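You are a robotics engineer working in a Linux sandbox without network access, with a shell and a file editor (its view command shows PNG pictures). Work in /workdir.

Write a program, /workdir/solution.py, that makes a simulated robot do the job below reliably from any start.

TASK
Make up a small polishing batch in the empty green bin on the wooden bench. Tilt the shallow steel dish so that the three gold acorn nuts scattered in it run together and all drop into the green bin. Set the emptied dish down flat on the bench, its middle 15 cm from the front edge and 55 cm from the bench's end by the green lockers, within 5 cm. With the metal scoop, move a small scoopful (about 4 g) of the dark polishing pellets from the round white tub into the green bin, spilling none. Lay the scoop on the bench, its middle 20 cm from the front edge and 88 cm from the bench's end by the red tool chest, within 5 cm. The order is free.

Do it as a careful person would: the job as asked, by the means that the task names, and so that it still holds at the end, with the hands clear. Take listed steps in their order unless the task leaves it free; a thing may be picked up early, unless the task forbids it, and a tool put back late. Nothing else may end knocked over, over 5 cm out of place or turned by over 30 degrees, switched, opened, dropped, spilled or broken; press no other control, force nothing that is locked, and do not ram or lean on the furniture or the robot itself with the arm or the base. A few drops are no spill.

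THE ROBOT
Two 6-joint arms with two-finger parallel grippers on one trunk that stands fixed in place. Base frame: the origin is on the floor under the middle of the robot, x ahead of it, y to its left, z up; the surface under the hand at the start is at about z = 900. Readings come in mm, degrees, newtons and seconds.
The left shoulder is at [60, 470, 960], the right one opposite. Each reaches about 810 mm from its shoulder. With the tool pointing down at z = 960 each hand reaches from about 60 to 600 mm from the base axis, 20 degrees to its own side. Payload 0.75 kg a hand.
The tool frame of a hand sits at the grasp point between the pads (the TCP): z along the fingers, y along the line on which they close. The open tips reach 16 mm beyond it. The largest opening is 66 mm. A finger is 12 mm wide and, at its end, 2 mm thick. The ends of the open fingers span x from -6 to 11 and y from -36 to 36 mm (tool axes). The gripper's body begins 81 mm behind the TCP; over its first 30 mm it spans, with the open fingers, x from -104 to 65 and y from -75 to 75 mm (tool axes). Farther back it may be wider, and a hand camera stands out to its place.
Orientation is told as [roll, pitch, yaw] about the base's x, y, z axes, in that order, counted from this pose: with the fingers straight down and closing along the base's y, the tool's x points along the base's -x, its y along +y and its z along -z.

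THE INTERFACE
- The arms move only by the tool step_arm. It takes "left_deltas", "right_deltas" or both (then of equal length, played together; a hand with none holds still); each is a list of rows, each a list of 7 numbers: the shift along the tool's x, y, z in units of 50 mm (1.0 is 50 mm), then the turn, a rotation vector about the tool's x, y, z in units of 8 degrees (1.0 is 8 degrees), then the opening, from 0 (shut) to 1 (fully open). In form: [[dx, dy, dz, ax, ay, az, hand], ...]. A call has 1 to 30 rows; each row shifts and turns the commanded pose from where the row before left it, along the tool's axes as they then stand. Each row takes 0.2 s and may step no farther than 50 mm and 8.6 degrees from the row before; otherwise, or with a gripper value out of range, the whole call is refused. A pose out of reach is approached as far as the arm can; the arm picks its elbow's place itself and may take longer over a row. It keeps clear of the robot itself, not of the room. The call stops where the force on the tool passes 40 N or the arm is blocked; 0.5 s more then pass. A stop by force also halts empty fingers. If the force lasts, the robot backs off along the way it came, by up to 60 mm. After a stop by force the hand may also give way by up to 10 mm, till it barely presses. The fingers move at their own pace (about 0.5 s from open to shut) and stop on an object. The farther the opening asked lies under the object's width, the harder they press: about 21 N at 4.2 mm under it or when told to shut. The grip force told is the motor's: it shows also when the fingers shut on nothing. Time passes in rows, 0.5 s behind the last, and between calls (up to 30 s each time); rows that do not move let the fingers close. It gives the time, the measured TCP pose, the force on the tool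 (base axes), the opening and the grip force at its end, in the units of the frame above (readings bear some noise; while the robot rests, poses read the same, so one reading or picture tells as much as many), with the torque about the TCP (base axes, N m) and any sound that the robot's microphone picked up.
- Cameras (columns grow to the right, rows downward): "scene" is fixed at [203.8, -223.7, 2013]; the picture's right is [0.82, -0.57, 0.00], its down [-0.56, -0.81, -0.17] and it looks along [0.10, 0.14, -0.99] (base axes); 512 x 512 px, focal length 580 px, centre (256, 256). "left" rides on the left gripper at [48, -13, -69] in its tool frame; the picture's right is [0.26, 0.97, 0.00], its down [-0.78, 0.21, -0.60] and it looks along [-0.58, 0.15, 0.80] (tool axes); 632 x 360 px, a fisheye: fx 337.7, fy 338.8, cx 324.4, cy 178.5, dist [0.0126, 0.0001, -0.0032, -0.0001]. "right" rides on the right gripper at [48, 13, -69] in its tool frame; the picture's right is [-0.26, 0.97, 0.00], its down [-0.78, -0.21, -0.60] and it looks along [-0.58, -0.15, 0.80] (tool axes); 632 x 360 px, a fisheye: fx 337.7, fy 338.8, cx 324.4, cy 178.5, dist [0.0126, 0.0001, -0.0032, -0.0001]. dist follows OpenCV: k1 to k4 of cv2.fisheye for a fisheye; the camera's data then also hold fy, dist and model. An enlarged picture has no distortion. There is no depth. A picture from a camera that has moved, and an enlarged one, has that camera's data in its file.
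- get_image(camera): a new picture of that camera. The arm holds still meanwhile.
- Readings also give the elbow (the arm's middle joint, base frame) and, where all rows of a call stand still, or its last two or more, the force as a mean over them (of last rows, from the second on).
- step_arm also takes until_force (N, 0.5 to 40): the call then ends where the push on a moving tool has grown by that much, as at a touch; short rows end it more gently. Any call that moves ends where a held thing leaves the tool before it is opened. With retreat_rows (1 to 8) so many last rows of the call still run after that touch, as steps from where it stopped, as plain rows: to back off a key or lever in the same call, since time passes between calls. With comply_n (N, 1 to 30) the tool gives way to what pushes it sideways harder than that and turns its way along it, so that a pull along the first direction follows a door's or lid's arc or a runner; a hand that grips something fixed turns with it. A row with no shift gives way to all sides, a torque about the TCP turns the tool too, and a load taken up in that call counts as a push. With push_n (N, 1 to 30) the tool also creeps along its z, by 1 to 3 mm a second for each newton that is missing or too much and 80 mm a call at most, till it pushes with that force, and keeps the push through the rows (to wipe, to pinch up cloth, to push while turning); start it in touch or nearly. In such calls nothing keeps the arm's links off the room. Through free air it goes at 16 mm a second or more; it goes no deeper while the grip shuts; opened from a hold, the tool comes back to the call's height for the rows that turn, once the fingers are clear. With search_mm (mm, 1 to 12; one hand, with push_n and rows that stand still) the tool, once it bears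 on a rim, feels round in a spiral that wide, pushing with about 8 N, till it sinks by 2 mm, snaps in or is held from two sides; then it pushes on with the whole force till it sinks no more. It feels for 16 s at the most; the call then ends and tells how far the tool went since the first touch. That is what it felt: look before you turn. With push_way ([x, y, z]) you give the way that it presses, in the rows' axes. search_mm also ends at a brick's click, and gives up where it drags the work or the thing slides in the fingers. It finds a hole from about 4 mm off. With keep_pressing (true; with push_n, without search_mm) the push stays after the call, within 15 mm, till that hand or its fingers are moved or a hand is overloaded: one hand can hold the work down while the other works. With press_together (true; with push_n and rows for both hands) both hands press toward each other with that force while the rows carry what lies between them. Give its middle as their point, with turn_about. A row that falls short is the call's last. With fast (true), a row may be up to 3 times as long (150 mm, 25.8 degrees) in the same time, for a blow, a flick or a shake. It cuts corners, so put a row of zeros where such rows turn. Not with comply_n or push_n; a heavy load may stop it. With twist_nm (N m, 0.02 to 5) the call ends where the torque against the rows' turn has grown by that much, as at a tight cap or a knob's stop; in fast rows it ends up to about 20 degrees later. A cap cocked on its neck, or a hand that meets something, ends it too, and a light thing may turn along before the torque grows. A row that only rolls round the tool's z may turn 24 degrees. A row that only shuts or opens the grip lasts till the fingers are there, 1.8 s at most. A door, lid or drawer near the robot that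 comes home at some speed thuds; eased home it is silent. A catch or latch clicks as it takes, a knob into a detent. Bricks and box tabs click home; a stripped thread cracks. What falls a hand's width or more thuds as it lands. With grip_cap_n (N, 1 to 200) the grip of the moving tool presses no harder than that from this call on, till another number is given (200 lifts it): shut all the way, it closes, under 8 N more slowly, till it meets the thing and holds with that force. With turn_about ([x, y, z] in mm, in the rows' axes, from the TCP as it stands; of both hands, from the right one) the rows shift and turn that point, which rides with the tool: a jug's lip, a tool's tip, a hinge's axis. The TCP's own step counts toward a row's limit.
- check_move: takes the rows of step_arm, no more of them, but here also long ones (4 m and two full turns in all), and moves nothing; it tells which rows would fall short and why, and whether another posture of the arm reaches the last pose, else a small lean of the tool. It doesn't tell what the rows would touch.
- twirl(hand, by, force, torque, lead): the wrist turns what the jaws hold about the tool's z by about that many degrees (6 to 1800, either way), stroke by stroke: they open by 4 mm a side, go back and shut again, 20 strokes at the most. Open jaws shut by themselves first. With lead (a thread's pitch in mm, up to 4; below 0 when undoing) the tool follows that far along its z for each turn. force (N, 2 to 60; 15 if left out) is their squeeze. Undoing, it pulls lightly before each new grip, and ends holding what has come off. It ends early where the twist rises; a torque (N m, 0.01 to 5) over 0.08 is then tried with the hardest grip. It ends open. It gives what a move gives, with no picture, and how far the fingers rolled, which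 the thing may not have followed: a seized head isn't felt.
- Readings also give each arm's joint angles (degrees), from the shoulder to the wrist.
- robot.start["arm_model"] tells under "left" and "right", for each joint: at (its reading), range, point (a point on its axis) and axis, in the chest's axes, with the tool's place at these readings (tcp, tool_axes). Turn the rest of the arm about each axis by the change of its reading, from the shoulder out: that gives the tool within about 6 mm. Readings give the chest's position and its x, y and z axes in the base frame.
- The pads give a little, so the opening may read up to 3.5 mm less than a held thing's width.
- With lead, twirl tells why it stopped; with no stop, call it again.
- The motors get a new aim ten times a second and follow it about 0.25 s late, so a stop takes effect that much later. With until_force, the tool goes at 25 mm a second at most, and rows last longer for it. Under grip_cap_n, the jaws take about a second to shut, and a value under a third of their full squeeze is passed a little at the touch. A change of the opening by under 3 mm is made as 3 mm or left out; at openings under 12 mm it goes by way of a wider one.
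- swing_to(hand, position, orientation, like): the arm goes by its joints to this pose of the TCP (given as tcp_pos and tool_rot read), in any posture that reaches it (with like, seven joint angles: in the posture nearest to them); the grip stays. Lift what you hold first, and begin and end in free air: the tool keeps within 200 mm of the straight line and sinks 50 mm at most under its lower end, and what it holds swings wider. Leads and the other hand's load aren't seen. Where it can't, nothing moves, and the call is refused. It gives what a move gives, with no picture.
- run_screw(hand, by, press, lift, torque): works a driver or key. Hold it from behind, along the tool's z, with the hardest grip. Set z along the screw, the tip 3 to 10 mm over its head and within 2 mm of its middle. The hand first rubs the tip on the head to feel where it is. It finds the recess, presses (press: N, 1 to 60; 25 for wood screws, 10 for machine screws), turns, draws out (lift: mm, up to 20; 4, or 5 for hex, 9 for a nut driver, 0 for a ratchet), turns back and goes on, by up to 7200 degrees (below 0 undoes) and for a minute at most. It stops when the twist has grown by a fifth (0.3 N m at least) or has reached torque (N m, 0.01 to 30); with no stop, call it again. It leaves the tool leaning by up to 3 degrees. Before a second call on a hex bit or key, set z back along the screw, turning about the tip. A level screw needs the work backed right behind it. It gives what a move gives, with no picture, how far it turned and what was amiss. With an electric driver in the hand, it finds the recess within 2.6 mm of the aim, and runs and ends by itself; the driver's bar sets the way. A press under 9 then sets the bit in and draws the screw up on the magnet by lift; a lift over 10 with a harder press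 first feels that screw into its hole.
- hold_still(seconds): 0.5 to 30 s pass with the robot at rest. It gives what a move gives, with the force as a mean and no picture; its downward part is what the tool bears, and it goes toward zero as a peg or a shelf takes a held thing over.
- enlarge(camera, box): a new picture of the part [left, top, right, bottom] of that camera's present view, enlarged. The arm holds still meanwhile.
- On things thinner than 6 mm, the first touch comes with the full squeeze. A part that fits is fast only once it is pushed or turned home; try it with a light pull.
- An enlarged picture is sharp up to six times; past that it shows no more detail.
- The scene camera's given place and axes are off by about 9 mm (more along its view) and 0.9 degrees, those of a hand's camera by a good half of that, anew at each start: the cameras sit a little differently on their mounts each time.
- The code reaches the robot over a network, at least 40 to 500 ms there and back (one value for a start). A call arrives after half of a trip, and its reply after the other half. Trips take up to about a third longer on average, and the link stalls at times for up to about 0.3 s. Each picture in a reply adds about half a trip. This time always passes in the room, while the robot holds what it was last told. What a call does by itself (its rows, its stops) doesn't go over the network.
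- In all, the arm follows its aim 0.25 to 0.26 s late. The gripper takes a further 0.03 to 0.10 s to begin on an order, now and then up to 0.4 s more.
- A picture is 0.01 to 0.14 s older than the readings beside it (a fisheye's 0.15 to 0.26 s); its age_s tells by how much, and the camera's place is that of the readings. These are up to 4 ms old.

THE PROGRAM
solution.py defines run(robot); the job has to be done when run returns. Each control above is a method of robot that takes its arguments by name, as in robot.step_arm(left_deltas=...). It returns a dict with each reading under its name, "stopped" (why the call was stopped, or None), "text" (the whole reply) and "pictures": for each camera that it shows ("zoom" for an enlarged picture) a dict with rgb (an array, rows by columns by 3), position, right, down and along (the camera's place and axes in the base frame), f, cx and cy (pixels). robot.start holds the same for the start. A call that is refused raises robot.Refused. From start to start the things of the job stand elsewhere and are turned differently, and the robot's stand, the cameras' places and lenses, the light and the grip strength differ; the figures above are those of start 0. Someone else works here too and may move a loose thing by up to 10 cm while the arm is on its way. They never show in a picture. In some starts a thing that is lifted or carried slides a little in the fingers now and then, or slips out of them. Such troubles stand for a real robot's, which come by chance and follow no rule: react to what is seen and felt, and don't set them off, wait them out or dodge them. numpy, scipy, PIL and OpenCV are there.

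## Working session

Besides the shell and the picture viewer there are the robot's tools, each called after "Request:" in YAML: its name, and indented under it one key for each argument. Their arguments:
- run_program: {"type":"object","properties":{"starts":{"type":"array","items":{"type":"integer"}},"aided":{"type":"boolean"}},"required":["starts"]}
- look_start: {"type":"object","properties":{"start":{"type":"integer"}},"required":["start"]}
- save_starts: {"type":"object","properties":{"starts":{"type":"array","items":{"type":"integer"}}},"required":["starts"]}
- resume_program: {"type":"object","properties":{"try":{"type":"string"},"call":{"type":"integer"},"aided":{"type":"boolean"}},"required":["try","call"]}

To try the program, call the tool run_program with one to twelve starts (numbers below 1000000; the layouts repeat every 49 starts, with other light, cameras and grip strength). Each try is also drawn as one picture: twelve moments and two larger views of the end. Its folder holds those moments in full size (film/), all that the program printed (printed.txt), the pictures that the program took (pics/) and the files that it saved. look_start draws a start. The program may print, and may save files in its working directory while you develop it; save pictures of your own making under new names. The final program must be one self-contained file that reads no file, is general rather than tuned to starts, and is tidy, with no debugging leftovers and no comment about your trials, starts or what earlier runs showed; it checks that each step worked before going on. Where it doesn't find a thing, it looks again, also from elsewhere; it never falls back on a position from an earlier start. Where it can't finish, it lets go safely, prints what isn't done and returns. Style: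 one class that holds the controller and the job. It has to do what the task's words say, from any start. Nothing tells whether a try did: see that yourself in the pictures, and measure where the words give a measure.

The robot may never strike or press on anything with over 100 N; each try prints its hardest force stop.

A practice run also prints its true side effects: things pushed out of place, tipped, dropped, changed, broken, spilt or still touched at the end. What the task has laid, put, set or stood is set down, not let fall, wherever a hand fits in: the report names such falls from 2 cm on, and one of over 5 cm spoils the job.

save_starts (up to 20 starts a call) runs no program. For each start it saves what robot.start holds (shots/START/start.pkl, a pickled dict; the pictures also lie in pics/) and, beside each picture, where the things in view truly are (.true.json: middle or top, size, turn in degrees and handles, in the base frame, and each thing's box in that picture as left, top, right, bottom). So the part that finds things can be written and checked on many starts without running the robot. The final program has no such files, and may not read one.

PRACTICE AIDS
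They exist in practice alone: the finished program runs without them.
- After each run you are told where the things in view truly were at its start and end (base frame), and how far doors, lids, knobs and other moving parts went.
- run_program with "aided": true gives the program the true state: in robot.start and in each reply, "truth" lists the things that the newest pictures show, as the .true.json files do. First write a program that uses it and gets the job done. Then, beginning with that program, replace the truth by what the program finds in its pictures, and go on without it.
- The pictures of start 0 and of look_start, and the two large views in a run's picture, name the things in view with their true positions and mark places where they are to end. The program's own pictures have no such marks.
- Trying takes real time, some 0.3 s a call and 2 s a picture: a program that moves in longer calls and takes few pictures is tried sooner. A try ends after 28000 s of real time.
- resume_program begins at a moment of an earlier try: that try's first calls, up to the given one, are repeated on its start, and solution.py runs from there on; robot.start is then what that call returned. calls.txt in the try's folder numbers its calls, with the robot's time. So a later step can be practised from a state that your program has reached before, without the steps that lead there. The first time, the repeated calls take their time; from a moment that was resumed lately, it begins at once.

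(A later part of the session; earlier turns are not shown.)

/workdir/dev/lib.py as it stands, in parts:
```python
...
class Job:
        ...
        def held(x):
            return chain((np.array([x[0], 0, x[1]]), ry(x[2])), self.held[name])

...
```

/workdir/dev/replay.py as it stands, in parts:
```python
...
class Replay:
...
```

```bash
cd /workdir/src; cat c_core.py
```

```text
class Job:
    """The controller of both arms and the job that they do."""

    def __init__(self, robot):
        self.robot = robot
        self.now = robot.start
        self.jaws = {hand: 1.0 for hand in SHOULDER}
        self.lead = {hand: np.zeros(6) for hand in SHOULDER}
        self.zero = {hand: np.zeros(6) for hand in SHOULDER}
        self.mount = {camera: np.zeros(6) for camera in ("scene", *SHOULDER)}
        self.wood, self.wide, self.things, self.held = {}, {}, {}, {}
        self.matches, self.pattern = [], None
        self.front, self.ends = -np.inf, {}

    # ---- moving

    def read_pose(self, hand):
        roll, pitch, yaw = self.now[hand + "_tool_rot"]
        return np.array(self.now[hand + "_tcp_pos"], float), rz(yaw) @ ry(pitch) @ rx(roll) @ DOWN

    def read_joints(self, hand):
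        return joints_for(hand, self.read_pose(hand))

    def joints(self, hand):
        return self.read_joints(hand) + self.zero[hand]

    def pose(self, hand):
        return tool_pose(hand, self.joints(hand))

    def rows(self, hand, path):
        """Rows that take the joints through a path, each joint aimed ahead by what its friction holds back."""
        q = self.joints(hand)
        aims = [tool_pose(hand, q - self.zero[hand] + self.lead[hand])]
        for goal in path:
            self.lead[hand] = np.clip(self.lead[hand] + 4 * (goal - q), FRICTION_LOW, FRICTION_HIGH)
            aims.append(tool_pose(hand, goal - self.zero[hand] + self.lead[hand]))
            q = goal
        aims = aims[:1] + between(aims, 48, 8.4)
        steps = [chain(inverse(a), b) for a, b in zip(aims, aims[1:])]
        return [[*(shift / 50).tolist(), *(spin_of(turn) / 8).tolist(), self.jaws[hand]] for shift, turn in steps]

    def play(self, paths, **options):
        """Follow a joint path with each hand named; tells whether they were followed to the end."""
        rows = {hand: self.rows(hand, path) for hand, path in paths.items()}
        count = max(map(len, rows.values()))
        for hand in rows:
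            rows[hand] += [[0.0] * 6 + [self.jaws[hand]]] * (count - len(rows[hand]))
        for first in range(0, count, 30):
            self.now = self.robot.step_arm(**{hand + "_deltas": rows[hand][first:first + 30] for hand in rows},
                                           **options)
            if self.now["stopped"]:
                self.lead.update({hand: np.zeros(6) for hand in rows})
                return False
        return True

    def move(self, hand, *poses, step=30.0, swing=6.0, **options):
        """Take the tool along straight lines through the poses."""
        path = between([self.pose(hand), *poses], step, swing)
        return self.play({hand: [joints_for(hand, pose) for pose in path]}, **options)

    def settle(self, hand, pose, within=1.5):
        for _ in range(3):
            shift, turn = chain(inverse(self.pose(hand)), pose)
            if np.linalg.norm(shift) < within and np.linalg.norm(spin_of(turn)) < 0.6 * within:
                break
            self.move(hand, pose)

    def swing(self, goals):
        """Take each hand named straight to a set of joint values."""
        return self.play({hand: sweep(self.joints(hand), goal) for hand, goal in goals.items()})

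    def overhead(self, hand, pose):
        """The pose raised over the clutter, as far as the arm reaches."""
        raised = [shifted(pose, max(height - pose[0][2], 0) * UP) for height in (1110, 1070, 1030)]
        return next((high for high in raised if ease(hand, [pose, high]) > 3), pose)

    def travel(self, hand, pose):
        """Take the empty hand up, across and down to a pose."""
        self.move(hand, self.overhead(hand, self.pose(hand)))
        self.swing({hand: joints_for(hand, self.overhead(hand, pose))})
        self.move(hand, pose)

    def park(self, hand):
        if np.abs(self.joints(hand) - PARKED * MIRROR[hand]).max() > 10:
            self.move(hand, self.overhead(hand, self.pose(hand)))
            self.swing({hand: PARKED * MIRROR[hand]})

    def grip(self, hand, opening):
        """Set the jaws and give the width that they come to."""
        self.jaws[hand] = opening
        self.now = self.robot.step_arm(**{hand + "_deltas": [[0.0] * 6 + [opening]] * 2})
        return self.now[hand + "_width"]

    # ---- seeing

    def camera_pose(self, view, zero, mount):
        if view.camera == "scene":
            return nudged(view.given, mount)
        return chain(tool_pose(view.camera, view.joints + zero), nudged(view.given, mount))

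    def correct(self, view):
        view.pose = self.camera_pose(view, self.zero.get(view.camera), self.mount[view.camera])
        return view

    def view_of(self, camera, picture):
        axes = np.transpose([picture["right"], picture["down"], picture["along"]])
        view = SimpleNamespace(camera=camera, rgb=picture["rgb"], tone=tones(picture["rgb"]),
                               given=(np.array(picture["position"], float), Rotation.from_matrix(axes).as_matrix()),
                               focal=np.array([picture["f"], picture.get("fy", picture["f"])]),
                               centre=np.array([picture["cx"], picture["cy"]]),
                               dist=picture["dist"] if picture.get("model") == "fisheye" else None)
        if camera != "scene":
            view.joints = self.read_joints(camera)
            view.given = chain(inverse(self.read_pose(camera)), view.given)
        if camera not in self.wood:
            self.wood[camera] = wood_tone(view.tone)
        view.tone = view.tone - self.wood[camera]
        return self.correct(view)

    def look(self, camera):
        self.wide[camera] = self.view_of(camera, self.robot.get_image(camera=camera)["pictures"][camera])
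        return self.wide[camera]

    def look_at(self, camera, point, radius):
        """An enlarged picture of what lies within a radius of a point."""
        wide = self.wide[camera]
        if camera != "scene":
            wide.joints = self.read_joints(camera)
        self.correct(wide)
        size = np.array(wide.tone.shape[1::-1])
        half = np.minimum(size / size.min() * radius * wide.focal[0] / np.linalg.norm(point - wide.pose[0]), size / 2)
        middle = np.clip(project(wide, point), half, size - half)
        reply = self.robot.enlarge(camera=camera, box=[int(v) for v in (*(middle - half), *(middle + half))])
        return self.view_of(camera, reply["pictures"]["zoom"])

    def map_grain(self):
        self.look("scene")
        tiles = [self.look_at("scene", np.array([480, y, BENCH]), 250) for y in (-480, -160, 160, 480)]
        patterns, seen = np.sum([grain(tile, tile.pose) for tile in tiles], 0)
        self.pattern = (patterns / np.maximum(seen, 1), np.minimum(seen, 1)), tiles[0].pose, self.wide["scene"]

    def add_matches(self, view):
        reference, mapped_from, _ = self.pattern
        directions, points = register(view, reference)
        if len(points):
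            self.matches.append((view, directions, (points - mapped_from[0]) @ mapped_from[1], mapped_from))

    def calibrate(self):
        """Find the joints' zero errors and the cameras' true places that make all matches of grain agree."""
        def misses(x):
            zero, mount = dict(left=x[:6], right=x[6:12]), dict(left=x[12:18], right=x[18:24])
            scene = nudged(self.wide["scene"].given, x[24:])
            gaps = [(landing(self.camera_pose(view, zero[view.camera], mount[view.camera]), directions)
                     - landing(scene, from_above))[:, :2] for view, directions, from_above, _ in self.matches]
            return np.append(np.concatenate(gaps) / 3, x / leeway)

        for hand in SHOULDER:
            if sum(view.camera == hand for view, *_ in self.matches) < 4:
                return False
        leeway = np.array([1.5, 1, 1, 3, 2.5, 2.5] * 2 + [5, 5, 7, 0.6, 0.6, 0.6] * 2 + [8, 8, 14, 0.8, 0.8, 0.8])
        fit = least_squares(misses, np.zeros(30), x_scale=leeway, loss="soft_l1", ftol=1e-4)
        self.zero = dict(left=fit.x[:6], right=fit.x[6:12])
        self.mount = dict(left=fit.x[12:18], right=fit.x[18:24], scene=fit.x[24:])
        return 3 * np.median(np.abs(fit.fun[:-30])) < 2.5

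    def measure_front(self):
        view = self.look("scene")
        front = edge_along(sample(view, is_wood(view), MAP[:150]),
                           sample(view, np.ones(view.tone.shape[:2]), MAP[:150]), MAP[:, 0, 0], 10)
        if front is None:
            raise RuntimeError("the bench's front edge was not found")
        self.front = front

    def measure_end(self, hand):
        """Where the wood ends on a hand's side, if its camera shows that."""
        view, y = self.look(hand), np.sign(SHOULDER[hand][1]) * np.arange(1600, 500, -CELL)
        ground = ground_at(self.front + np.arange(15, 120, CELL), y).transpose(1, 0, 2)
        lit, warm = sample(view, view.tone[..., 2] > -0.9, ground) > 0.99, sample(view, view.tone[..., 0], ground)
        wood = lit & (np.abs(warm) < 0.2)
        return edge_along(np.abs(warm - np.median(warm[wood])) < 0.14, lit, y, 20) if wood.sum() > 500 else None

    def survey(self):
        """Calibrate, and measure where the bench begins and ends."""
        self.swing({hand: PARKED * MIRROR[hand] for hand in SHOULDER})
        self.map_grain()
        for shift in ([0, 0, 0, 0, 0, 0], [12, 4, -4, 0, 0, 25], [-12, 8, -8, 0, 0, -25]):
            for posture in CALIBRATION_POSTURES:
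                self.swing({hand: (posture + shift) * MIRROR[hand] for hand in SHOULDER})
                for hand in SHOULDER:
                    self.add_matches(self.look(hand))
            if self.calibrate():
                break
        else:
            raise RuntimeError("the cameras could not be calibrated")
        self.swing({hand: PARKED * MIRROR[hand] for hand in SHOULDER})
        self.measure_front()
        for shift in ([0, 0, 0, 0, 0, 0], [0, 0, 0, 0, -8, 30], [-10, 0, 0, 0, -8, -30]):
            missing = [hand for hand in SHOULDER if self.ends.get(hand) is None]
            if missing:
                self.swing({hand: (END_POSTURE[hand] + shift) * MIRROR[hand] for hand in missing})
                self.ends.update({hand: self.measure_end(hand) for hand in missing})
        self.swing({hand: PARKED * MIRROR[hand] for hand in SHOULDER})
        if None in self.ends.values():
            raise RuntimeError("the bench's ends were not found")

    def evidence(self, view, name):
        """For each pixel +1 where it looks like the thing, -1 where it is bare bench, and else 0."""
        warm, green, light = view.tone.transpose(2, 0, 1)
        other = np.clip((-warm - 0.24) / 0.12, -1, 1)
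        if name == "bin":
            image = np.where((green > 0.15) | (other < 0), np.clip((green - 0.25) / 0.15, -1, 1), 0)
        else:
            image = np.where((green > 0.3) | ((light < -0.95) & (other > 0)), 0, other)
            image[(warm > 0.15) & (green > 0.08)] = name == "dish"
        if name == "tub":
            image[(blur(green, 2) > 0.03) & (green < 0.3) & (other > 0) & (light < -0.3)] = 3
        rows, columns = np.mgrid[:len(image), :image.shape[1]]
        image[landing(view.pose, rays(view, np.dstack([columns, rows])))[..., 0] < self.front + 2] = 0
        for thing in set(self.things) - {name, "bin"} if name in HAND_FOR else ():
            image[(silhouette(view, thing, self.things[thing]) > 0) & (image > 0)] = 0
        for thing in set(self.held) - {name}:
            image[silhouette(view, thing, chain(self.pose(HAND_FOR[thing]), self.held[thing])) > 0] = 0
        return image.astype(np.float32)

    def fit_on_bench(self, name, sights, guess):
        """Fit a thing's place and heading, and how far the scoop lies rolled on its round bottom."""
        def pose_of(x):
            dx, dy, turn, roll = np.pad(x, (0, 4 - len(x)))
            rotation = rz(bearing(guess[1][:, 0]) + turn) @ rx(roll)
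            return np.append(place(guess, SCOOP_AXIS)[:2] + [dx, dy], BENCH + SCOOP_AXIS[2]) - rotation @ SCOOP_AXIS, rotation

        sights = [(view, np.minimum(image, 1)) for view, image in sights]
        count = {"tub": 2, "scoop": 4}.get(name, 3)
        return fit_outline(name, sights, pose_of, [6, 6, 5, 15][:count], np.array([200, 200, 200, 12])[:count])

    def find(self, name, hands=()):
        """Look for a thing with the scene camera and the hands' cameras: where it was, then all over the bench."""
        known = self.things.pop(name, None)
        from_hands = [(view, self.evidence(view, name)) for view in map(self.look, hands)]
        for anew in (False, True)[known is None:]:
            if anew:
                view = self.look("scene")
                sights = [(view, self.evidence(view, name))] + from_hands
                known, confirmed, denied = max((self.fit_on_bench(name, sights, guess)
                                                for guess in candidates(name, sights)),
                                               key=lambda fit: fit[1] - 3 * fit[2])
            view = self.look_at("scene", known[0], 160)
            pose, confirmed, denied = self.fit_on_bench(name, [(view, self.evidence(view, name))] + from_hands, known)
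            if confirmed > 0.35 and denied < 0.12:
                self.things[name] = pose
                return pose
        return None

    def search(self, name, hand):
        """Find a thing with the given hand out of the way, if need be from several places."""
        self.park(hand)
        pose = self.find(name)
        for posture in CALIBRATION_POSTURES:
            if pose is None:
                self.swing({hand: posture * MIRROR[hand]})
                pose = self.find(name, [hand])
        if pose is None:
            raise RuntimeError(f"the {name} was not found")
        self.park(hand)
        return pose

    def map_clutter(self):
        """Note how far each pixel of the scene camera lies from anything on the bench that is not of the job."""
        view = self.look("scene")
        rows, columns = np.mgrid[:len(view.tone), :view.tone.shape[1]]
        taken = ~is_wood(view) & (landing(view.pose, rays(view, np.dstack([columns, rows])))[..., 0] > self.front + 8)
        for name, pose in self.things.items():
            taken &= cv2.dilate(silhouette(view, name, pose), np.ones((7, 7))) == 0
        taken = cv2.morphologyEx(taken.astype(np.uint8), cv2.MORPH_OPEN, np.ones((4, 4)))
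        self.clutter = view, cv2.distanceTransform(1 - taken, cv2.DIST_L2, 3) * (view.pose[0][2] - BENCH) / view.focal[0]

    def clearance(self, points, *ignored):
        view, room = self.clutter
        pixels = np.clip(project(view, points), 0, len(room) - 1).astype(int)
        gaps = [np.maximum(room[pixels[:, 1], pixels[:, 0]], points[:, 2] - CLUTTER_TOP)]
        for name in set(self.things) - set(ignored):
            x, y, z = np.abs(place(inverse(self.things[name]), points)).T
            length, width, height = SHAPES[name][0].max(0)
            across = np.hypot(x, y) - length if name == "tub" else np.maximum(x - length, y - width)
            gaps.append(np.maximum(across, z - height))
        return np.min(gaps)
```

```bash
cd /workdir/src; cat c_pick.py; cat c_work.py; cat harness.py x10.py x11.py
```

```text
    def peer(self, hand, name, *offsets):
        """Bring a hand's camera to the first offset from a thing that it reaches, to see it beyond the fingers."""
        middle, turn = self.things[name]
        across, poses = turn[:, 1 if name == "dish" else 0], []
        for offset, sign in product(np.array(offsets), (1, -1)):
            aimed = Rotation.align_vectors([-offset, sign * across], [BEYOND_FINGERS, [1, 0, 0]], [np.inf, 1])[0]
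            poses.append(chain((middle + offset, aimed.as_matrix()), inverse(self.wide[hand].given)))
        self.jaws[hand] = 1.0
        self.swing({hand: joints_for(hand, max(poses, key=lambda pose: min(ease(hand, [pose]), 8)))})

    def inspect(self, name):
        """A close picture from above of the bin or the dish, and its pose in that picture."""
        self.search(name, "left")
        self.peer("left", name, [-15, 20, 320], [-40, 45, 310], [-60, 70, 290], [-80, 100, 280])
        view = self.look_at("left", self.things[name][0], 85)
        pose, confirmed, denied = self.fit_on_bench(name, [(view, self.evidence(view, name))], self.things[name])
        self.park("left")
        if confirmed < 0.35 or denied > 0.15:
            raise RuntimeError(f"the {name} was not seen from above")
        return view, pose

    def stands(self, name, hand):
        """Whether the tub or the bin is still where it was, as a hand's camera and the scene camera see it."""
        seen = self.things[name]
        views = self.look_at(hand, seen[0], 200), self.look_at("scene", seen[0], 160)
        if agreement(name, [(view, self.evidence(view, name)) for view in views], seen)[1] > 0.06:
            now = self.find(name, [hand])
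            if now is not None and gap(name, seen, now) > 12:
                return False
            self.things[name] = seen
            if now is None:
                raise RuntimeError(f"the {name} is not where it was")
        return True

    # ---- taking up and setting down

    def holds(self, hand):
        return self.now[hand + "_width"] > 1.0 and self.now[hand + "_grip_force"] > 5

    def merit(self, name, grasp, way, *ignored):
        """The smallest margin of the joints, the gripper and the held thing along the thing's way."""
        tool = [chain(pose, grasp) for pose in way]
        margin = ease(HAND_FOR[name], tool)
        if margin < 0:
            return margin - 100
        gaps = [self.clearance(np.vstack([place(pose, GRIPPER) for pose in tool]), name) - 8,
                self.clearance(np.vstack([place(pose, np.vstack(SHAPES[name])[::3]) for pose in way]), name, *ignored)]
        return min(margin, 2 * min(gaps))

    def merit_at(self, name, grasp, pose):
        return self.merit(name, grasp, [shifted(pose, 60 * UP), pose])

    def grasp(self, name):
        return inverse(self.held[name])

    def check_hold(self, name, arrived):
        if not self.holds(HAND_FOR[name]):
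            raise RuntimeError(f"the {name} is not in the hand")
        if not arrived:
            raise RuntimeError(f"the {name} was stopped on its way")

    def carry(self, name, *poses, step=25.0, swing=6.0):
        """Take the held thing through poses."""
        hand = HAND_FOR[name]
        way = between([chain(self.pose(hand), self.held[name]), *poses], step, swing)
        self.check_hold(name, self.play({hand: [joints_for(hand, chain(pose, self.grasp(name))) for pose in way]}))

    def bring(self, name, pose):
        """Take the held thing by the joints to a pose, in an arc that clears what stands between."""
        def score(rise):
            points = np.vstack([place(tool_pose(hand, q), body) for q in straight + rise * arc])
            return min(self.clearance(points), points[:, 2].min() - BENCH - 40, 30) - 0.1 * rise

        hand = HAND_FOR[name]
        straight = sweep(self.joints(hand), joints_for(hand, chain(pose, self.grasp(name))))
        arc = np.sin(np.linspace(0, np.pi, len(straight) + 1))[1:, None] * [0, -1, 0, 0, 0, 0]
        body = np.vstack([place(self.held[name], np.vstack(SHAPES[name])), GRIPPER])
        self.check_hold(name, self.play({hand: straight + max(range(0, 25, 4), key=score) * arc}))

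    def take(self, name, grasp):
        """Grip and lift a thing that still stands where it was seen; the grasp is the tool's pose in its frame."""
        hand, seen = HAND_FOR[name], self.things[name]
        self.jaws[hand] = OPENING
        self.travel(hand, chain(seen, shifted(grasp, 60 * UP)))
        now = self.find(name, [hand])
        if now is None or gap(name, seen, now) > 20:
            raise RuntimeError(f"the {name} has been moved")
        self.move(hand, chain(now, shifted(grasp, 28 * UP)))
        self.settle(hand, chain(now, shifted(grasp, 28 * UP)), 2.5)
        if not self.move(hand, chain(now, grasp), step=8):
            raise RuntimeError(f"the fingers met something at the {name}")
        self.settle(hand, chain(now, grasp))
        self.grip(hand, 0.0)
        self.held[name] = inverse(grasp)
        self.carry(name, shifted(now, 15 * UP), step=8)
        self.carry(name, shifted(now, 100 * UP))
        del self.things[name]

    def refit(self, name):
        """Measure how the held thing sits between the fingers, in whose plane it may slide and turn."""
        def held(x):
            return chain((np.array([x[0], 0, x[1]]), ry(x[2])), self.held[name])

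        view, tool = self.look(HAND_FOR[name]), self.pose(HAND_FOR[name])
        pose, confirmed, denied = fit_outline(name, [(view, self.evidence(view, name))], lambda x: chain(tool, held(x)),
                                              [3, 5, 6], np.array([8, 15, 15]))
        if confirmed > 0.2 and denied < 0.12:
            self.held[name] = chain(inverse(tool), pose)

    def resting_places(self, name):
        """The poses in which a thing may end, each with a penalty for its distance from the goal."""
        headings = range(0, 360, 15) if name == "scoop" else (0, -10, 10, -20, 20)
        return [((self.goal(name) + [dx, dy, 0], rz(heading)), 0.3 * np.hypot(dx, dy))
                for dx, dy, heading in product((0, -20, 20), (0, -20, 20), headings)]

    def goal(self, name):
        if name == "dish":
            return np.array([self.front + 150, self.ends["left"] - 550, BENCH])
        return np.array([self.front + 200, self.ends["right"] + 880, BENCH])

    def put_down(self, name):
        """Set the held thing down at its goal, turned so that it can be taken again."""
        def score(option):
            pose, penalty = option
            grasps = [self.grasp(name)] + DIGGING_GRASPS[:1] * (name == "scoop")
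            return min(*(self.merit_at(name, grasp, pose) for grasp in grasps), 20) - penalty

        hand = HAND_FOR[name]
        pose, _ = max(self.resting_places(name), key=score)
        self.bring(name, shifted(pose, 100 * UP))
        self.carry(name, shifted(pose, 45 * UP))
        self.refit(name)
        self.carry(name, shifted(pose, 12 * UP), step=12)
        self.move(hand, chain(shifted(pose, -1 * UP), self.grasp(name)), step=5, until_force=10)
        self.things[name] = pose

    def release(self, name):
        """Open the fingers and take the hand away."""
        hand = HAND_FOR[name]
        self.grip(hand, OPENING)
        self.held.pop(name, None)
        pose = self.pose(hand)
        self.move(hand, shifted(pose, -6 * pose[1][:, 2]), shifted(pose, 60 * UP - 10 * pose[1][:, 2]), step=15)
        self.park(hand)

    def handle(self, name, grasp, work=None):
        """Take a thing, work with it and set it down at its goal; whatever happens, the hand ends empty and clear."""
        for steps in ([lambda: self.take(name, grasp), work], [lambda: self.put_down(name)]):
            try:
                for step in filter(None, steps):
                    step()
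            except RuntimeError as trouble:
                print(f"{trouble}; starting afresh")
            if not self.holds(HAND_FOR[name]):
                break
        self.release(name)
        self.park(OTHER[HAND_FOR[name]])

    def hover(self, name, vessel, plan, go):
        """Take the held thing to where a planned way over a vessel begins; plan anew if that has been moved."""
        for _ in range(3):
            _, way = plan(self.grasp(name))
            go(way[0])
            if self.stands(vessel, OTHER[HAND_FOR[name]]):
                return way
        raise RuntimeError(f"the {vessel} does not stay in place")

    # ---- the job

    def plan_dig(self, grasp, push=10):
        """The best way to plunge the scoop's nose to the tub's floor, push it ahead and lift out what it has taken."""
        stations = [(0, 115, 55), (-10, 50, 78), (-10, 6, 78), (0.6 * push - 10, 6, 78), (0.9 * push - 10, 9, 60),
                    (push - 10, 18, 45), (5, 60, 45), (0, 62, 76), (5, 62, 45), (5, 100, 45)]
        ways = [scoop_way(self.things["tub"][0], heading, stations) for heading in range(120, 270, 10)]
        return max(((self.merit("scoop", grasp, way, "tub"), way) for way in ways), key=lambda plan: plan[0])

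    def plan_dump(self, grasp):
        """The best way to tip the scoop out over the bin, carried there as level as the arm allows."""
        plans = []
        for heading, pitch in product(range(170, 250, 10), range(45, 75, 5)):
            way = scoop_way(self.things["bin"][0], heading, [(-12, 100, pitch), (-12, 66, 80), (-12, 62, 108)])
            plans.append((min(self.merit("scoop", grasp, way, "bin"), 10) - 0.4 * (pitch - 45), way))
        return max(plans, key=lambda plan: plan[0])

    def ladle(self, push):
        way = self.hover("scoop", "tub", lambda grasp: self.plan_dig(grasp, push), lambda pose: self.bring("scoop", pose))
        self.carry("scoop", way[1])
        self.settle("right", chain(way[1], self.grasp("scoop")), 2)
        try:
            self.carry("scoop", *way[2:6], step=6.4, swing=3)
        finally:
            self.carry("scoop", *way[6:], swing=5)
        way = self.hover("scoop", "bin", self.plan_dump, lambda pose: self.carry("scoop", pose, step=12, swing=2))
        self.carry("scoop", *way[1:], step=10, swing=2.5)
        self.carry("scoop", way[1], shifted(way[0], 20 * UP))

    def add_pellets(self):
        """Move pellets till the bin holds a small scoopful; the longer the scoop's push, the more it takes."""
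        count, extra = 0, 0
        for _ in range(12):
            for name in ("tub", "scoop"):
                scoop = self.search(name, "right")
            merit, grasp = max(((self.merit_at("scoop", grasp, scoop), grasp) for grasp in DIGGING_GRASPS),
                               key=lambda option: option[0])
            if merit < -50:
                self.handle("scoop", max(SHIFTING_GRASPS, key=lambda grasp: self.merit_at("scoop", grasp, scoop)))
                continue
            self.peer("left", "bin", [-80, 380, 300])
            self.handle("scoop", grasp, lambda: self.ladle(max(17 - 2.7 * count, 1) + extra))
            before, count = count, len(pellets_in(*self.inspect("bin")))
            extra = 0 if count > before else min(extra + 1.5, 6)
            if count >= ENOUGH_PELLETS:
                return
        raise RuntimeError(f"the bin holds only {count} pellets")

    def plan_pour(self, grasp):
        """The best way to tilt the dish over one corner, in which the nuts gather, into the bin."""
        stations = [(-20, 120, 0), (-20, 85, 60), (-20, 68, 90), (-20, 66, 120)]
        ways = [dish_way(self.things["bin"][0], heading, stations) for heading in range(-100, -165, -10)]
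        return max(((min(self.merit("dish", grasp, way, "bin"), 10), way) for way in ways), key=lambda plan: plan[0])

    def pour(self):
        way = self.hover("dish", "bin", self.plan_pour, lambda pose: self.carry("dish", pose, step=20, swing=4))
        self.carry("dish", *way[1:3], swing=4)
        self.carry("dish", way[3], swing=1.5)
        self.carry("dish", *way[2::-1], swing=8)

    def add_nuts(self):
        """Pour from the dish till it is empty."""
        def score(grasp):
            room = np.linalg.norm((nuts - grasp[0] - [5, -10, 0])[:, :2], axis=1).min() - 24
            return min(self.merit_at("dish", grasp, dish), self.plan_pour(grasp)[0], room) - 0.1 * abs(grasp[0][0])

        for _ in range(8):
            view, dish = self.inspect("dish")
            nuts = nuts_in(view, "dish", dish)
            if not len(nuts):
                break
            self.search("bin", "right")
            self.peer("right", "bin", [-80, -380, 300])
            self.handle("dish", max(DISH_GRASPS, key=score), self.pour)
        view, pose = self.inspect("bin")
        if len(nuts_in(view, "bin", pose)) < 3:
            raise RuntimeError("not all three nuts are seen in the bin")

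    def tidy(self, name):
        """See that a thing lies at its goal, and else take it there."""
        for _ in range(5):
            pose = self.search(name, HAND_FOR[name])
            if np.linalg.norm((pose[0] - self.goal(name))[:2]) < 36:
                return
            grasps = DISH_GRASPS if name == "dish" else DIGGING_GRASPS + SHIFTING_GRASPS
            self.handle(name, max(grasps, key=lambda grasp: self.merit_at(name, grasp, pose)))
        raise RuntimeError(f"the {name} is not at its goal")

    def prepare(self):
        self.survey()
        for name in SHAPES:
            self.search(name, HAND_FOR.get(name, "left"))
        self.map_clutter()

    def do(self):
        steps = {"finding the things": self.prepare, "the pellets": self.add_pellets, "the nuts": self.add_nuts,
                 "the scoop's place": lambda: self.tidy("scoop"), "the dish's place": lambda: self.tidy("dish")}
        for title, step in steps.items():
            try:
                step()
            except (RuntimeError, self.robot.Refused) as trouble:
                print(f"Not done: {title} ({trouble})")
                if step == self.prepare:
                    return
import pickle, time, traceback
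np.set_printoptions(precision=1, suppress=True, linewidth=220)
NAMES={'tub':'tub of tumbling media','bin':'finished bin','dish':'parts dish','scoop':'flour scoop'}
class Tap:
    def __init__(s,r): s.r=r; s.start=r.start; s.Refused=r.Refused; s.calls=[]; s.tr={}; s.note(r.start)
    def note(s,rep):
        t=rep.get('truth') or []
        if isinstance(t,dict): t=t['things']
        d={}
        for x in t: d.setdefault(x['name'],[]).append(x)
        s.tr.update(d); return {k:v for k,v in d.items() if k in NAMES.values() or 'nut' in k}
    def __getattr__(s,n):
        def f(**kw):
            rep=getattr(s.r,n)(**kw); t=s.note(rep)
            s.calls.append((n,kw if n!='step_arm' else {},{**{k:v for k,v in rep.items() if k not in('truth','text')},'tr':t}))
            if rep.get('stopped'): print('STOP',len(s.calls),rep['stopped'][:90])
            return rep
        return f
def T(j,name): return j.robot.tr[NAMES[name]][0]
def run(robot):
    j=Job(Tap(robot)); j.marks=[]
    try: experiment(j)
    except Exception: traceback.print_exc(limit=-3,file=__import__('sys').stdout)
    pickle.dump(dict(start={k:v for k,v in robot.start.items()},calls=j.robot.calls,marks=j.marks,state={k:getattr(j,k,None) for k in('zero','mount','wood','things','held','front','ends')}),open('log.pkl','wb'))
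def spy(j):
    g=globals()
    def wrap(o,n,after):
        f=o[n] if isinstance(o,dict) else getattr(o,n)
        def w(*a,**k):
            r=f(*a,**k); after(r,*a); return r
        o.__setitem__(n,w) if isinstance(o,dict) else setattr(o,n,w)
    def mark(t): j.marks.append((t,len(j.robot.calls)-1)); print(t,end='; ')
    wrap(g,'pellets_in',lambda r,*a:mark('pel %d'%len(r)))
    wrap(g,'nuts_in',lambda r,v,n,p:mark('%s nuts %d'%(n,len(r))))
    wrap(j,'release',lambda r,n:print('#%d'%len(j.robot.calls),end=' '))
    wrap(j,'stands',lambda r,n,h:(j.look(OTHER[h]),r or print('MOVED',n,end='; ')))
    f=j.ladle
    def ladle(p): print('push %.0f'%p,end=' '); f(p)
    j.ladle=ladle
def experiment(j):
    spy(j); j.do(); print()
def get(j):
    for _ in range(5):
        s=j.search('scoop','right'); g=max(DIGGING_GRASPS,key=lambda g:j.merit_at('scoop',g,s))
        try: j.take('scoop',g); return g
        except RuntimeError as e: print(e); j.release('scoop')
def experiment(j):
    j.prepare(); s=j.things['scoop']; g=max(DIGGING_GRASPS,key=lambda g:j.merit_at('scoop',g,s))
    j.peer('left','tub',[-170,340,380]); g=get(j); tub=j.things['tub'][0]
    j.bring('scoop',j.plan_dig(g)[1][0])
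    m,hd=max((min(j.merit('scoop',g,scoop_way(tub,a,[(10,100,45)]),'tub'),12)-.1*abs(a-130),a) for a in range(120,270,10)); print(hd,round(m))
    for l in (10,10,0,5,15,0,10,20):
        way=j.plan_dig(g,l)[1]
        j.carry('scoop',way[1]); j.settle('right',chain(way[1],g),2)
        j.carry('scoop',*way[2:6],step=6.4,swing=3); j.carry('scoop',*way[6:],swing=5)
        w=scoop_way(tub,hd,[(10,100,45)]); j.carry('scoop',*w)
        j.look_at('left',place(w[0],[95,0,10]),60); j.marks.append(('l %d'%l,len(j.robot.calls)))
        j.carry('scoop',way[-1],*scoop_way(tub,bearing(way[0][1][:,1])-90,[(-10,65,70),(-10,62,106),(-10,65,78)]),swing=7)
```

```bash
cd /workdir; ls; ls dev; cat dev/rp.py; cat dev/mk.py; cat dev/replay.py; df -h . | tail -1
```

```text
__pycache__
dev
pics
runs
shots
solution.py
src
start0
base.py
cal.pkl
cams.pkl
cnt.pkl
cnt_data.py
dig.py
dv.py
e1.py
e2.py
e3.py
e4.py
e5.py
e6.py
e7.py
e8.py
e9.py
f1.py
f2.py
fit_data.py
hands.png
lag.py
lay.py
lib.py
m.png
m2.png
m3.png
mk.py
mont.py
mot.py
off.py
p1.py
p2.py
p3.py
p4.py
p5.py
p6.py
p7.py
p8.py
pnp.py
r1.py
r10.py
r11.py
r12.py
r13.py
r14.py
r15.py
r16.py
r17.py
r18.py
r19.py
r2.py
r20.py
r21.py
r22.py
r23.py
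r24.py
r25.py
r26.py
r27.py
r28.py
r29.py
r3.py
r30.py
r31.py
r32.py
r4.py
r5.py
r6.py
r7.py
r8.py
r9.py
replay.py
rp.py
s1.py
s2.py
s3.py
s4.py
sheet0.png
sheet1.png
sheet2.png
sheet3.png
sheet4.png
tab.py
tab2.py
tab3.py
vis.py
viz.py
# replay a run with the run's own solution.py and trace finds: rp.py run from to
import sys,types,pickle,numpy as np,cv2
from replay import Replay,tile,drawn
run,a,b=sys.argv[1],int(sys.argv[2]),int(sys.argv[3]); show=[int(x) for x in sys.argv[4:]]
M=types.ModuleType('m'); exec(open(f'/workdir/runs/{run}/solution.py').read(),M.__dict__)
r=Replay(run); j=M.Job(M.Tap(r)); j.marks=[]; ims=[]; M.print=lambda *x,**k:(print(r.i,*x) if a<=r.i<=b else None)
def truth(name):
    for c in r.calls[:r.i][::-1]:
        if M.NAMES[name] in c[2]['tr']: return c[2]['tr'][M.NAMES[name]][0]
f=j.fit_on_bench
def fit(name,sights,guess):
    p,c,d=f(name,sights,guess)
    if a<=r.i<=b:
        t=truth(name); print(r.i,name,[v.camera for v,_ in sights],p[0][:2].round(),round(M.bearing(p[1][:,0])),'true',t['centre'][:2],t['yaw'],round(c,2),round(d,2))
        if r.i in show:
            for v,e in sights: ims.extend([drawn(v,[(name,p)]),np.uint8(127+127*np.clip(e,-1,1))])
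    return p,c,d
j.fit_on_bench=fit
g=M.agreement
class Done(BaseException): pass
old=r.__class__.__getattr__
def ga(s,n):
    if s.i>b: raise Done
    return old(s,n)
r.__class__.__getattr__=ga
try: M.experiment(j)
except Done: pass
if ims: tile(ims,min(len(ims),6),'m.png',.5)
from replay import *
import sys,glob,os
ims=[]; cols=int(sys.argv[1]); only=os.environ.get('ONLY','')
for pat in sys.argv[2:]:
  for run in sorted(os.path.basename(p) for p in glob.glob('/workdir/runs/'+pat)):
    D=Replay(run).D
    for name,i in D['marks']:
        if only not in name: continue
        n,kw,rep=[c for c in D['calls'][:i+1] if c[0] in('enlarge','get_image')][-1]
        im=list(rep['pictures'].values())[0]['rgb']; h,w=im.shape[:2]
        if h==w: im=im[h//2-190:h//2+190,w//2-220:w//2+220]
        im=np.uint8(255*(im/255.)**.7); cv2.putText(im,run[9:]+' '+name,(5,25),0,.9,(255,255,0),2); ims.append(im)
c=min(cols,len(ims)); tile(ims,c,'m.png',min(1,1900/c/max(i.shape[1] for i in ims)))
from lib import *
import pickle
np.set_printoptions(precision=1, suppress=True, linewidth=220)
from viz import tile
class Replay:
    class Refused(Exception): pass
    def __init__(s,run):
        s.D=pickle.load(open(f'/workdir/runs/{run}/log.pkl','rb')); s.start=s.D['start']; s.calls=s.D['calls']; s.i=0
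    def __getattr__(s,n):
        def f(**kw):
            c=s.calls[s.i]; s.i+=1; assert c[0]==n,(c[0],n,s.i); return c[2]
        return f
def views(run):
    """all pictures of a run as views under its final calibration"""
    r=Replay(run); j=Job(r); j.__dict__.update({k:v for k,v in r.D['state'].items() if v is not None}); out=[]
    for i,(n,kw,rep) in enumerate(r.calls):
        if 'left_tcp_pos' in rep: j.now=rep
        if n in('get_image','enlarge'):
            p=list(rep['pictures'].values())[0]; v=j.view_of(kw['camera'],p); v.rgb=p['rgb']; v.i=i+1; v.now=j.now; v.tr=rep['tr']; v.zoom=n=='enlarge'; v.tool={h:j.pose(h) for h in SHOULDER}; out.append(v)
    return j,out,r.D
def drawn(v,items,scale=1,parts=FACES):
    im=cv2.resize(v.rgb,None,fx=scale,fy=scale,interpolation=cv2.INTER_CUBIC)
    for name,pose in items:
        for u in contour(v,parts[name],pose,2.)[0]: cv2.circle(im,tuple(np.round((u+.5)*scale*8-4).astype(int)),7,(255,0,255),-1,cv2.LINE_AA,3)
    return im
/dev/vda        252G  5.6G   76G   7% /
```

```bash
cd /workdir/dev; cat fit_data.py; cat r22.py; cat r20.py; cat p7.py; cat off.py; cat viz.py; ls ../runs | tr '\n' ' '; ls ../shots | wc -l
```

```text
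# store zoomed scene views + hand views with truth, per run, for fit tests
from replay import *
import sys,glob,os,gc
NM={'tub':'tub of tumbling media','bin':'finished bin','dish':'parts dish','scoop':'flour scoop'}
def tpose(name,t):
    yaw=t['yaw']+90*(name=='bin')
    if name=='scoop': yaw=bearing(np.array(t['centre'])-t['handles'][0])
    return np.array([*t['centre'][:2],900.]),rz(yaw)
if __name__=='__main__':
  for run in sys.argv[1:]:
    j,V,D=views(run); j.held={}; tr={}
    for v in V[:60]: tr={**v.tr,**tr}
    j.things={k:tpose(k,tr[n][0]) for k,n in NM.items()}; out=[]
    for name in('bin','dish'):
        tp=j.things[name]
        v=next(v for v in V if v.i>25 and v.camera=='scene' and v.zoom and np.linalg.norm(project(v,tp[0])-256)<40)
        p,c,d=j.fit_on_bench(name,[(v,j.evidence(v,name))],tp); s=(tp[0]-v.pose[0]); s=s[:2]/-s[2]
        out+=[name,(s*100).round().astype(int),(p[0]-tp[0])[:2],'%.2f %.2f'%(c,d)]
    print(run,*out); del j,V,D; gc.collect()
from replay import *
import sys
run,a,b=sys.argv[1],int(sys.argv[2]),int(sys.argv[3]); name=sys.argv[4] if len(sys.argv)>4 else 'flour scoop'; h='right' if 'scoop' in name else 'left'
D=Replay(run).D
for i,(n,kw,rep) in enumerate(D['calls']):
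    if a<=i+1<=b:
        t=rep['tr'].get(name,[{}])[0]
        print(i+1,n[:6],rep.get('clock'),*([rep[h+'_tcp_pos'],rep[h+'_width'],rep[h+'_grip_force'],rep[h+'_contact_force']] if h+'_width' in rep else []),t.get('centre'),t.get('yaw'),t.get('tilt'),rep.get('sound',''),(rep.get('stopped') or '')[:70])
from replay import *
import sys,glob,os
name='flour scoop' if len(sys.argv)<3 else 'parts dish'; h='right' if len(sys.argv)<3 else 'left'
for run in sorted(os.path.basename(p) for p in glob.glob('/workdir/runs/'+sys.argv[1])):
    r=Replay(run); j=Job(r); j.zero=r.D['state']['zero']; out=[]; last=None
    for i,(n,kw,rep) in enumerate(r.calls):
        if n!='step_arm': continue
        j.now=rep
        if not j.holds(h):
            if out: print(run,' '.join(out),'| until',i+1,round(rep['clock']-t0)); out=[]
            continue
        t=rep['tr'].get(name,[None])[0]
        if t is None: continue
        q=place(inverse(j.pose(h)),t['handles'][0] if h=='right' else t['centre'])
        if not out: t0=rep['clock']; last=q+99
        if np.abs(q-last).max()>2.5: out.append('%d@%.0fs%s'%(i+1,rep['clock']-t0,np.round(q).astype(int).tolist())); last=q
    if out: print(run,' '.join(out))
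from off import *
import time
for n in range(49):
    j=job(n); t=time.time(); s=j.things['scoop']
    pick=[j.merit_at('scoop',g,s) for g in DIGGING_GRASPS]; g=DIGGING_GRASPS[int(np.argmax(pick))]
    sh=max(j.merit_at('scoop',g,s) for g in SHIFTING_GRASPS)
    del j.things['scoop']
    m,w=j.plan_dig(g); m2,w2=j.plan_dump(g); hd=lambda p:bearing(p[1][:,1])-90; pit=lambda p:-np.degrees(np.arcsin(p[1][2,0]))
    tr=j.merit('scoop',g,[w[-1],w2[0]],'tub','bin')
    rp=max(j.resting_places('scoop'),key=lambda o:min(j.merit_at('scoop',g,o[0]),25)-o[1]); rm=j.merit_at('scoop',g,rp[0])
    d=j.things['dish']; dg=DISH_GRASPS[0]; dm=j.merit_at('dish',dg,d); del j.things['dish']; m3,w3=j.plan_pour(dg)
    dp=max(j.resting_places('dish'),key=lambda o:min(j.merit_at('dish',dg,o[0]),25)-o[1])
    print(n,np.round(pick).astype(int),round(sh),'dig',round(m),round(hd(w[0])%360),'dump',round(m2),round(hd(w2[0])%360),round(pit(w2[0])),'tr',round(tr),'rest',round(rm),round(rp[1]),'| dish',round(dm),round(m3),round(bearing(w3[0][1][:,0])-120),round(j.merit_at('dish',dg,dp[0])),round(dp[1]),'%.1f'%(time.time()-t))
from lib import *
import pickle, json
from lay import layouts
np.set_printoptions(precision=1, suppress=True, linewidth=220)
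L=layouts()
class Still:
    class Refused(Exception): pass
    def __init__(s,n): s.start=pickle.load(open(f'/workdir/shots/{n}/start.pkl','rb'))
    def get_image(s,camera): return s.start
def job(n):
    j=Job(Still(n)); l=L[n]
    for k in('tub','bin','dish','scoop'):
        t=l[k]; yaw=t['yaw']
        if k=='bin': yaw+=90
        if k=='scoop': yaw=bearing(np.array(t['centre'])-t['handles'][0])
        j.things[k]=(np.array([*t['centre'][:2],900.]),rz(yaw))
    j.front=round((l['dish']['centre'][0]-140)/50)*50+30. if False else None
    tops=[t for t in l['things'] if t['name']=='main bench top']
    if tops: top=tops[0]; j.front=top['top'][0]-400; j.ends=dict(left=top['top'][1]+1050,right=top['top'][1]-1050)
    else: j.front=l['dish']['centre'][0]-140; j.ends=dict(left=l['dish']['centre'][1]+650,right=l['dish']['centre'][1]-1450)
    j.map_clutter()
    # the arms stand in the start picture: keep only clutter at the back
    v,room=j.clutter; r,c=np.mgrid[:512,:512]; g=landing(v.pose,rays(v,np.dstack([c,r])))
    taken=(room==0)&(g[...,0]>j.front+245)
    j.clutter=v,cv2.distanceTransform(1-taken.astype(np.uint8),cv2.DIST_L2,3)*1113/v.focal[0]
    return j
import numpy as np, cv2, pickle
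from scipy.spatial.transform import Rotation as Rot
np.set_printoptions(precision=1, suppress=True, linewidth=200)
def proj(c,P):
    d=np.asarray(P,float)-c['position']; x=d@c['right']; y=d@c['down']; z=d@c['along']
    if c.get('model')=='fisheye':
        r=np.hypot(x,y)+1e-9; t=np.arctan2(r,z); k=c['dist']; td=t*(1+k[0]*t**2+k[1]*t**4+k[2]*t**6+k[3]*t**8)
        return np.stack([c['cx']+c['f']*td*x/r,c['cy']+c['fy']*td*y/r],-1)
    z=np.maximum(z,1e-3)
    return np.stack([c['cx']+c['f']*x/z,c['cy']+c['f']*y/z],-1)
def rect(c,sx,sy,yaw,z,n=20):
    t=np.linspace(-.5,.5,n); o=np.ones(n)*.5
    p=np.concatenate([np.c_[t,-o],np.c_[o,t],np.c_[-t,o],np.c_[-o,-t]])*[sx,sy]; a=np.radians(yaw)
    p=p@np.array([[np.cos(a),np.sin(a)],[-np.sin(a),np.cos(a)]])+np.array(c[:2]); return np.c_[p,np.full(len(p),z)]
def circ(c,r,z):
    t=np.linspace(0,2*np.pi,80); return np.c_[c[0]+r*np.cos(t),c[1]+r*np.sin(t),np.full(80,z)]
def draw(im,c,P,col):
    cv2.polylines(im,[np.round(np.clip(proj(c,P),-5000,5000)*8).astype(np.int32)],True,col,1,cv2.LINE_AA,3)
def overlay(c,things):
    im=c['rgb'].copy()
    for t in things:
        if t['name'] in('parts dish','finished bin'): draw(im,c,rect(t['centre'],*t['size'][:2],t['yaw'],t['foot_top_z'][1]),(255,0,255))
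        if t['name']=='flour scoop': draw(im,c,rect(t['centre'],*t['size'][:2],t['yaw'],930),(255,0,255))
        if t['name'].startswith('tub'): draw(im,c,circ(t['centre'],84,980),(255,0,255))
    return im
def tile(ims,cols,out,scale=1):
    if scale!=1: ims=[cv2.resize(i,None,fx=scale,fy=scale,interpolation=cv2.INTER_AREA) for i in ims]
    h=max(i.shape[0] for i in ims); w=max(i.shape[1] for i in ims)
    M=np.zeros((h*((len(ims)+cols-1)//cols),w*cols,3),np.uint8)
    for k,i in enumerate(ims):
        if i.ndim==2: i=np.dstack([i]*3)
        M[h*(k//cols):h*(k//cols)+i.shape[0],w*(k%cols):w*(k%cols)+i.shape[1]]=i
    cv2.imwrite(out,M[...,::-1])
002_start1 005_start0 006_start0 007_start0 008_start0 009_start0 010_start0 011_start0 012_start0 013_start0 013_start14 013_start28 013_start46 014_start0 014_start14 014_start28 014_start46 015_start1 015_start11 015_start27 015_start39 016_start1 016_start14 016_start27 016_start32 016_start39 016_start47 017_start1 017_start32 017_start39 017_start47 018_start1 018_start14 018_start32 019_start14 019_start32 020_start14 020_start32 021_start32 021_start39 022_start0 022_start11 022_start13 023_start0 023_start7 023_start9 024_start0 024_start24 024_start9 025_start0 025_start7 025_start9 026_start0 026_start9 027_start0 027_start6 028_start0 028_start6 029_start16 029_start24 029_start33 029_start48 029_start6 029_start7 60
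```

```bash
cd /workdir/runs; for r in 029*; do echo == $r; cat $r/printed.txt | cut -c1-900; ls $r; done | head -120
```

```text
== 029_start16
the scoop has been moved; starting afresh
#52 the scoop has been moved; starting afresh
#68 STOP 85 stopped in row 4 (right hand): the held thing left the tool; the commanded pose is now the
the scoop is not in the hand; starting afresh
#89 push 17 STOP 127 stopped in row 3 (right hand): the force on the tool changed by as much as was asked; the 
#132 pel 7; dish nuts 3; the dish is not in the hand; starting afresh
#163 dish nuts 3; STOP 197 stopped in row 3 (left hand): the force on the tool changed by as much as was asked; the c
#201 dish nuts 0; bin nuts 2; Not done: the nuts (not all three nuts are seen in the bin)

calls.txt
film
film.png
log.pkl
pics
printed.txt
solution.py
== 029_start24
push 17 #80 pel 1; push 14 STOP 122 stopped in row 3 (right hand): the force on the tool changed by as much as was asked; the 
#126 pel 6; push 1 #176 pel 8; dish nuts 3; STOP 216 stopped in row 3 (left hand): the force on the tool changed by as much as was asked; the c
#220 dish nuts 0; bin nuts 3; 
calls.txt
film
film.png
log.pkl
pics
printed.txt
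solution.py
== 029_start33
STOP 59 stopped in row 4 (right hand): the force on the tool changed by as much as was asked; the 
#63 push 17 #107 pel 2; push 12 #154 pel 5; push 4 #205 pel 5; push 5 #251 pel 5; push 6 #298 pel 5; push 8 #348 pel 5; push 10 #397 pel 5; push 10 #448 pel 6; push 1 #493 pel 8; dish nuts 3; #536 dish nuts 0; bin nuts 3; 
calls.txt
film
film.png
log.pkl
pics
printed.txt
solution.py
== 029_start48
push 17 the bin is not where it was; starting afresh
STOP 79 stopped in row 3 (right hand): the force on the tool changed by as much as was asked; the 
#83 pel 0; STOP 97 stopped in row 16 (right hand): the force on the tool passed its limit at 40 N (the readin
the scoop has been moved; starting afresh
#106 pel 0; push 20 the bin is not where it was; starting afresh
#160 pel 0; push 22 the bin is not where it was; starting afresh
#214 pel 0; the scoop is not in the hand; starting afresh
#243 pel 0; push 23 the bin is not where it was; starting afresh
#292 pel 0; push 23 the bin is not where it was; starting afresh
STOP 341 stopped in row 3 (right hand): the force on the tool changed by as much as was asked; the 
#345 pel 0; push 23 the bin is not where it was; starting afresh
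STOP 394 stopped in row 4 (right hand): the force on the tool changed by as much as was asked; the 
#398 pel 1; push 14 the bin is not where it was; starting afresh
STOP 444 stopped in row 3 (right hand): the force on the tool changed by as much as was asked; the 
#448 pel 1; push 16 the bin is not where it was; starting afresh
STOP 495 stopped in row 5 (right hand): the force on the tool changed by as much as was asked; the 
#499 pel 1; push 17 the bin is not where it was; starting afresh
STOP 551 stopped in row 3 (right hand): the force on the tool changed by as much as was asked; the 
#555 pel 1; push 19 the bin is not where it was; starting afresh
STOP 606 stopped in row 3 (right hand): the force on the tool changed by as much as was asked; the 
#610 pel 2; Not done: the pellets (the bin holds only 2 pellets)
dish nuts 3; the dish has been moved; starting afresh
#636 dish nuts 0; bin nuts 0; Not done: the nuts (not all three nuts are seen in the bin)
STOP 656 stopped in row 7 (left hand): the force on the tool passed its limit at 43 N (the readings
STOP 659 stopped in row 4 (left hand): the force on the tool passed its limit at 48 N (the readings
STOP 661 stopped in row 3 (left hand): the force on the tool passed its limit at 47 N (the readings
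STOP 663 stopped in row 4 (left hand): the force on the tool passed its limit at 54 N (the readings
the dish is not in the hand; starting afresh
#669 STOP 679 stopped in row 7 (left hand): the force on the tool passed its limit at 40 N (the readings
STOP 681 stopped in row 7 (left hand): the force on the tool passed its limit at 46 N (the readings
STOP 683 stopped in row 7 (left hand): the force on the tool passed its limit at 40 N (the readings
the dish is not in the hand; starting afresh
#689 STOP 699 stopped in row 7 (left hand): the force on the tool passed its limit at 45 N (the readings
STOP 701 stopped in row 7 (left hand): the force on the tool passed its limit at 40 N (the readings
STOP 703 stopped in row 7 (left hand): the force on the tool passed its limit at 45 N (the readings
the dish is not in the hand; starting afresh
#709 STOP 718 stopped in row 7 (left hand): the force on the tool passed its limit at 42 N (the readings
STOP 721 stopped in row 4 (left hand): the force on the tool passed its limit at 40 N (the readings
STOP 723 stopped in row 7 (left hand): the force on the tool passed its limit at 46 N (the readings
the dish is not in the hand; starting afresh
#729 STOP 740 stopped in row 8 (left hand): the force on the tool passed its limit at 47 N (the readings
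the fingers met something at the dish; starting afresh
#744 Not done: the dish's place (the dish is not at its goal)

calls.txt
film
film.png
log.pkl
pics
printed.txt
solution.py
== 029_start6
push 17 #81 pel 4; push 6 #133 pel 3; push 10 #186 pel 9; dish nuts 3; MOVED bin; the bin is not where it was; starting afresh
#240 dish nuts 3; the dish has been moved; starting afresh
#264 dish nuts 0; bin nuts 0; Not done: the nuts (not all three nuts are seen in the bin)
STOP 285 stopped in row 3 (left hand): the force on the tool passed its limit at 45 N (the readings
STOP 287 stopped in row 7 (left hand): the force on the tool passed its limit at 43 N (the readings
STOP 289 stopped in row 3 (left hand): the force on the tool passed its limit at 46 N (the readings
STOP 291 stopped in row 3 (left hand): the force on the tool passed its limit at 50 N (the readings
the dish is not in the hand; starting afresh
#297 STOP 305 stopped in row 7 (left hand): the force on the tool passed its limit at 44 N (the readings
STOP 308 stopped in row 8 (left hand): the force on the tool passed its limit at 48 N (the readings
the fingers met something at the dish; starting afresh
#312 STOP 323 stopped in row 11 (left hand): the force on the tool passed its limit at 42 N (the reading
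the fingers met something at the dish; starting afresh
#327 STOP 338 stopped in row 5 (left hand): the force on the tool passed its limit at 40 N (the readings
the fingers met something at the dish; starting afresh
#342 STOP 353 stopped in row 12 (left hand): the force on the tool passed its limit at 44 N (the reading
the fingers met something at the dish; starting afresh
#357 Not done: the dish's place (the dish is not at its goal)

calls.txt
film
film.png
log.pkl
pics
printed.txt
solution.py
== 029_start7
the scoop has been moved; starting afresh
#53 pel 1; push 14 #97 pel 6; push 1 STOP 141 stopped in row 3 (right hand): the force on the tool changed by as much as was asked; the 
```

```bash
cd /workdir/dev; cat > j1.py <<'EOF'
# jumps of true places while no hand holds anything
from replay import *
import sys,glob,os,gc
for run in sorted(os.path.basename(p) for p in glob.glob('/workdir/runs/02[1-9]*')):
    if not os.path.exists(f'/workdir/runs/{run}/log.pkl'): continue
    D=Replay(run).D; last={}; out=[]; held=set(); now=D['start']
    for i,(n,kw,rep) in enumerate(D['calls']):
        if 'left_width' in rep: now=rep
        if now['right_grip_force']>5: held|={'flour scoop'}
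        if now['left_grip_force']>5: held|={'parts dish'}
        for name,ts in rep.get('tr',{}).items():
            if 'nut' in name: continue
            c=np.array(ts[0]['centre'][:2]); 
            if name in last and name not in held and np.linalg.norm(c-last[name][0])>6:
                h='left' if name=='parts dish' else 'right'
                out.append('%s@%d(%d) %s yaw%+d d%d'%(name.split()[-1],i+1,last[name][2],(c-last[name][0]).round().astype(int).tolist(),ts[0]['yaw']-last[name][1],min(np.linalg.norm(np.array(now[h+'_tcp_pos'])-ts[0]['centre']) for h in('left','right'))))
            last[name]=(c,ts[0]['yaw'],i+1)
            if name in held and now[('left' if name=='parts dish' else 'right')+'_grip_force']<5: held.discard(name)
    print(run,' | '.join(out[:6])); del D; gc.collect()
EOF
python3 j1.py
```

```text
021_start32 
021_start39 media@62(61) [-9, -3] yaw+2 d94
022_start0 media@76(75) [-8, 1] yaw+3 d153
022_start11 media@82(81) [-7, -4] yaw+0 d141
022_start13 
023_start0 
023_start7 
023_start9 
024_start0 
024_start24 
024_start9 
025_start0 
025_start7 
025_start9 
026_start0 bin@107(106) [1, -13] yaw+5 d194
026_start9 bin@168(167) [-13, -5] yaw+0 d193
027_start0 
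027_start6 
028_start0 
028_start6 
029_start16 scoop@79(78) [-7, 1] yaw-2 d25
029_start24 bin@210(209) [-7, -4] yaw+0 d178
029_start33 
029_start48 dish@652(651) [-2, -9] yaw-2 d83 | dish@653(652) [-8, -19] yaw-2 d82 | bin@653(652) [-6, -15] yaw+1 d84 | bin@666(665) [-12, 0] yaw+0 d91 | bin@672(671) [-1, -7] yaw-1 d101
029_start6 scoop@53(52) [5, -10] yaw-8 d31 | bin@280(279) [-7, -10] yaw-1 d90 | bin@281(280) [1, -10] yaw-1 d89 | bin@292(291) [10, 0] yaw-1 d91 | bin@294(293) [-13, 1] yaw+0 d95
029_start7 scoop@46(45) [60, 26] yaw+1 d111 | scoop@47(46) [20, 13] yaw+0 d130
```

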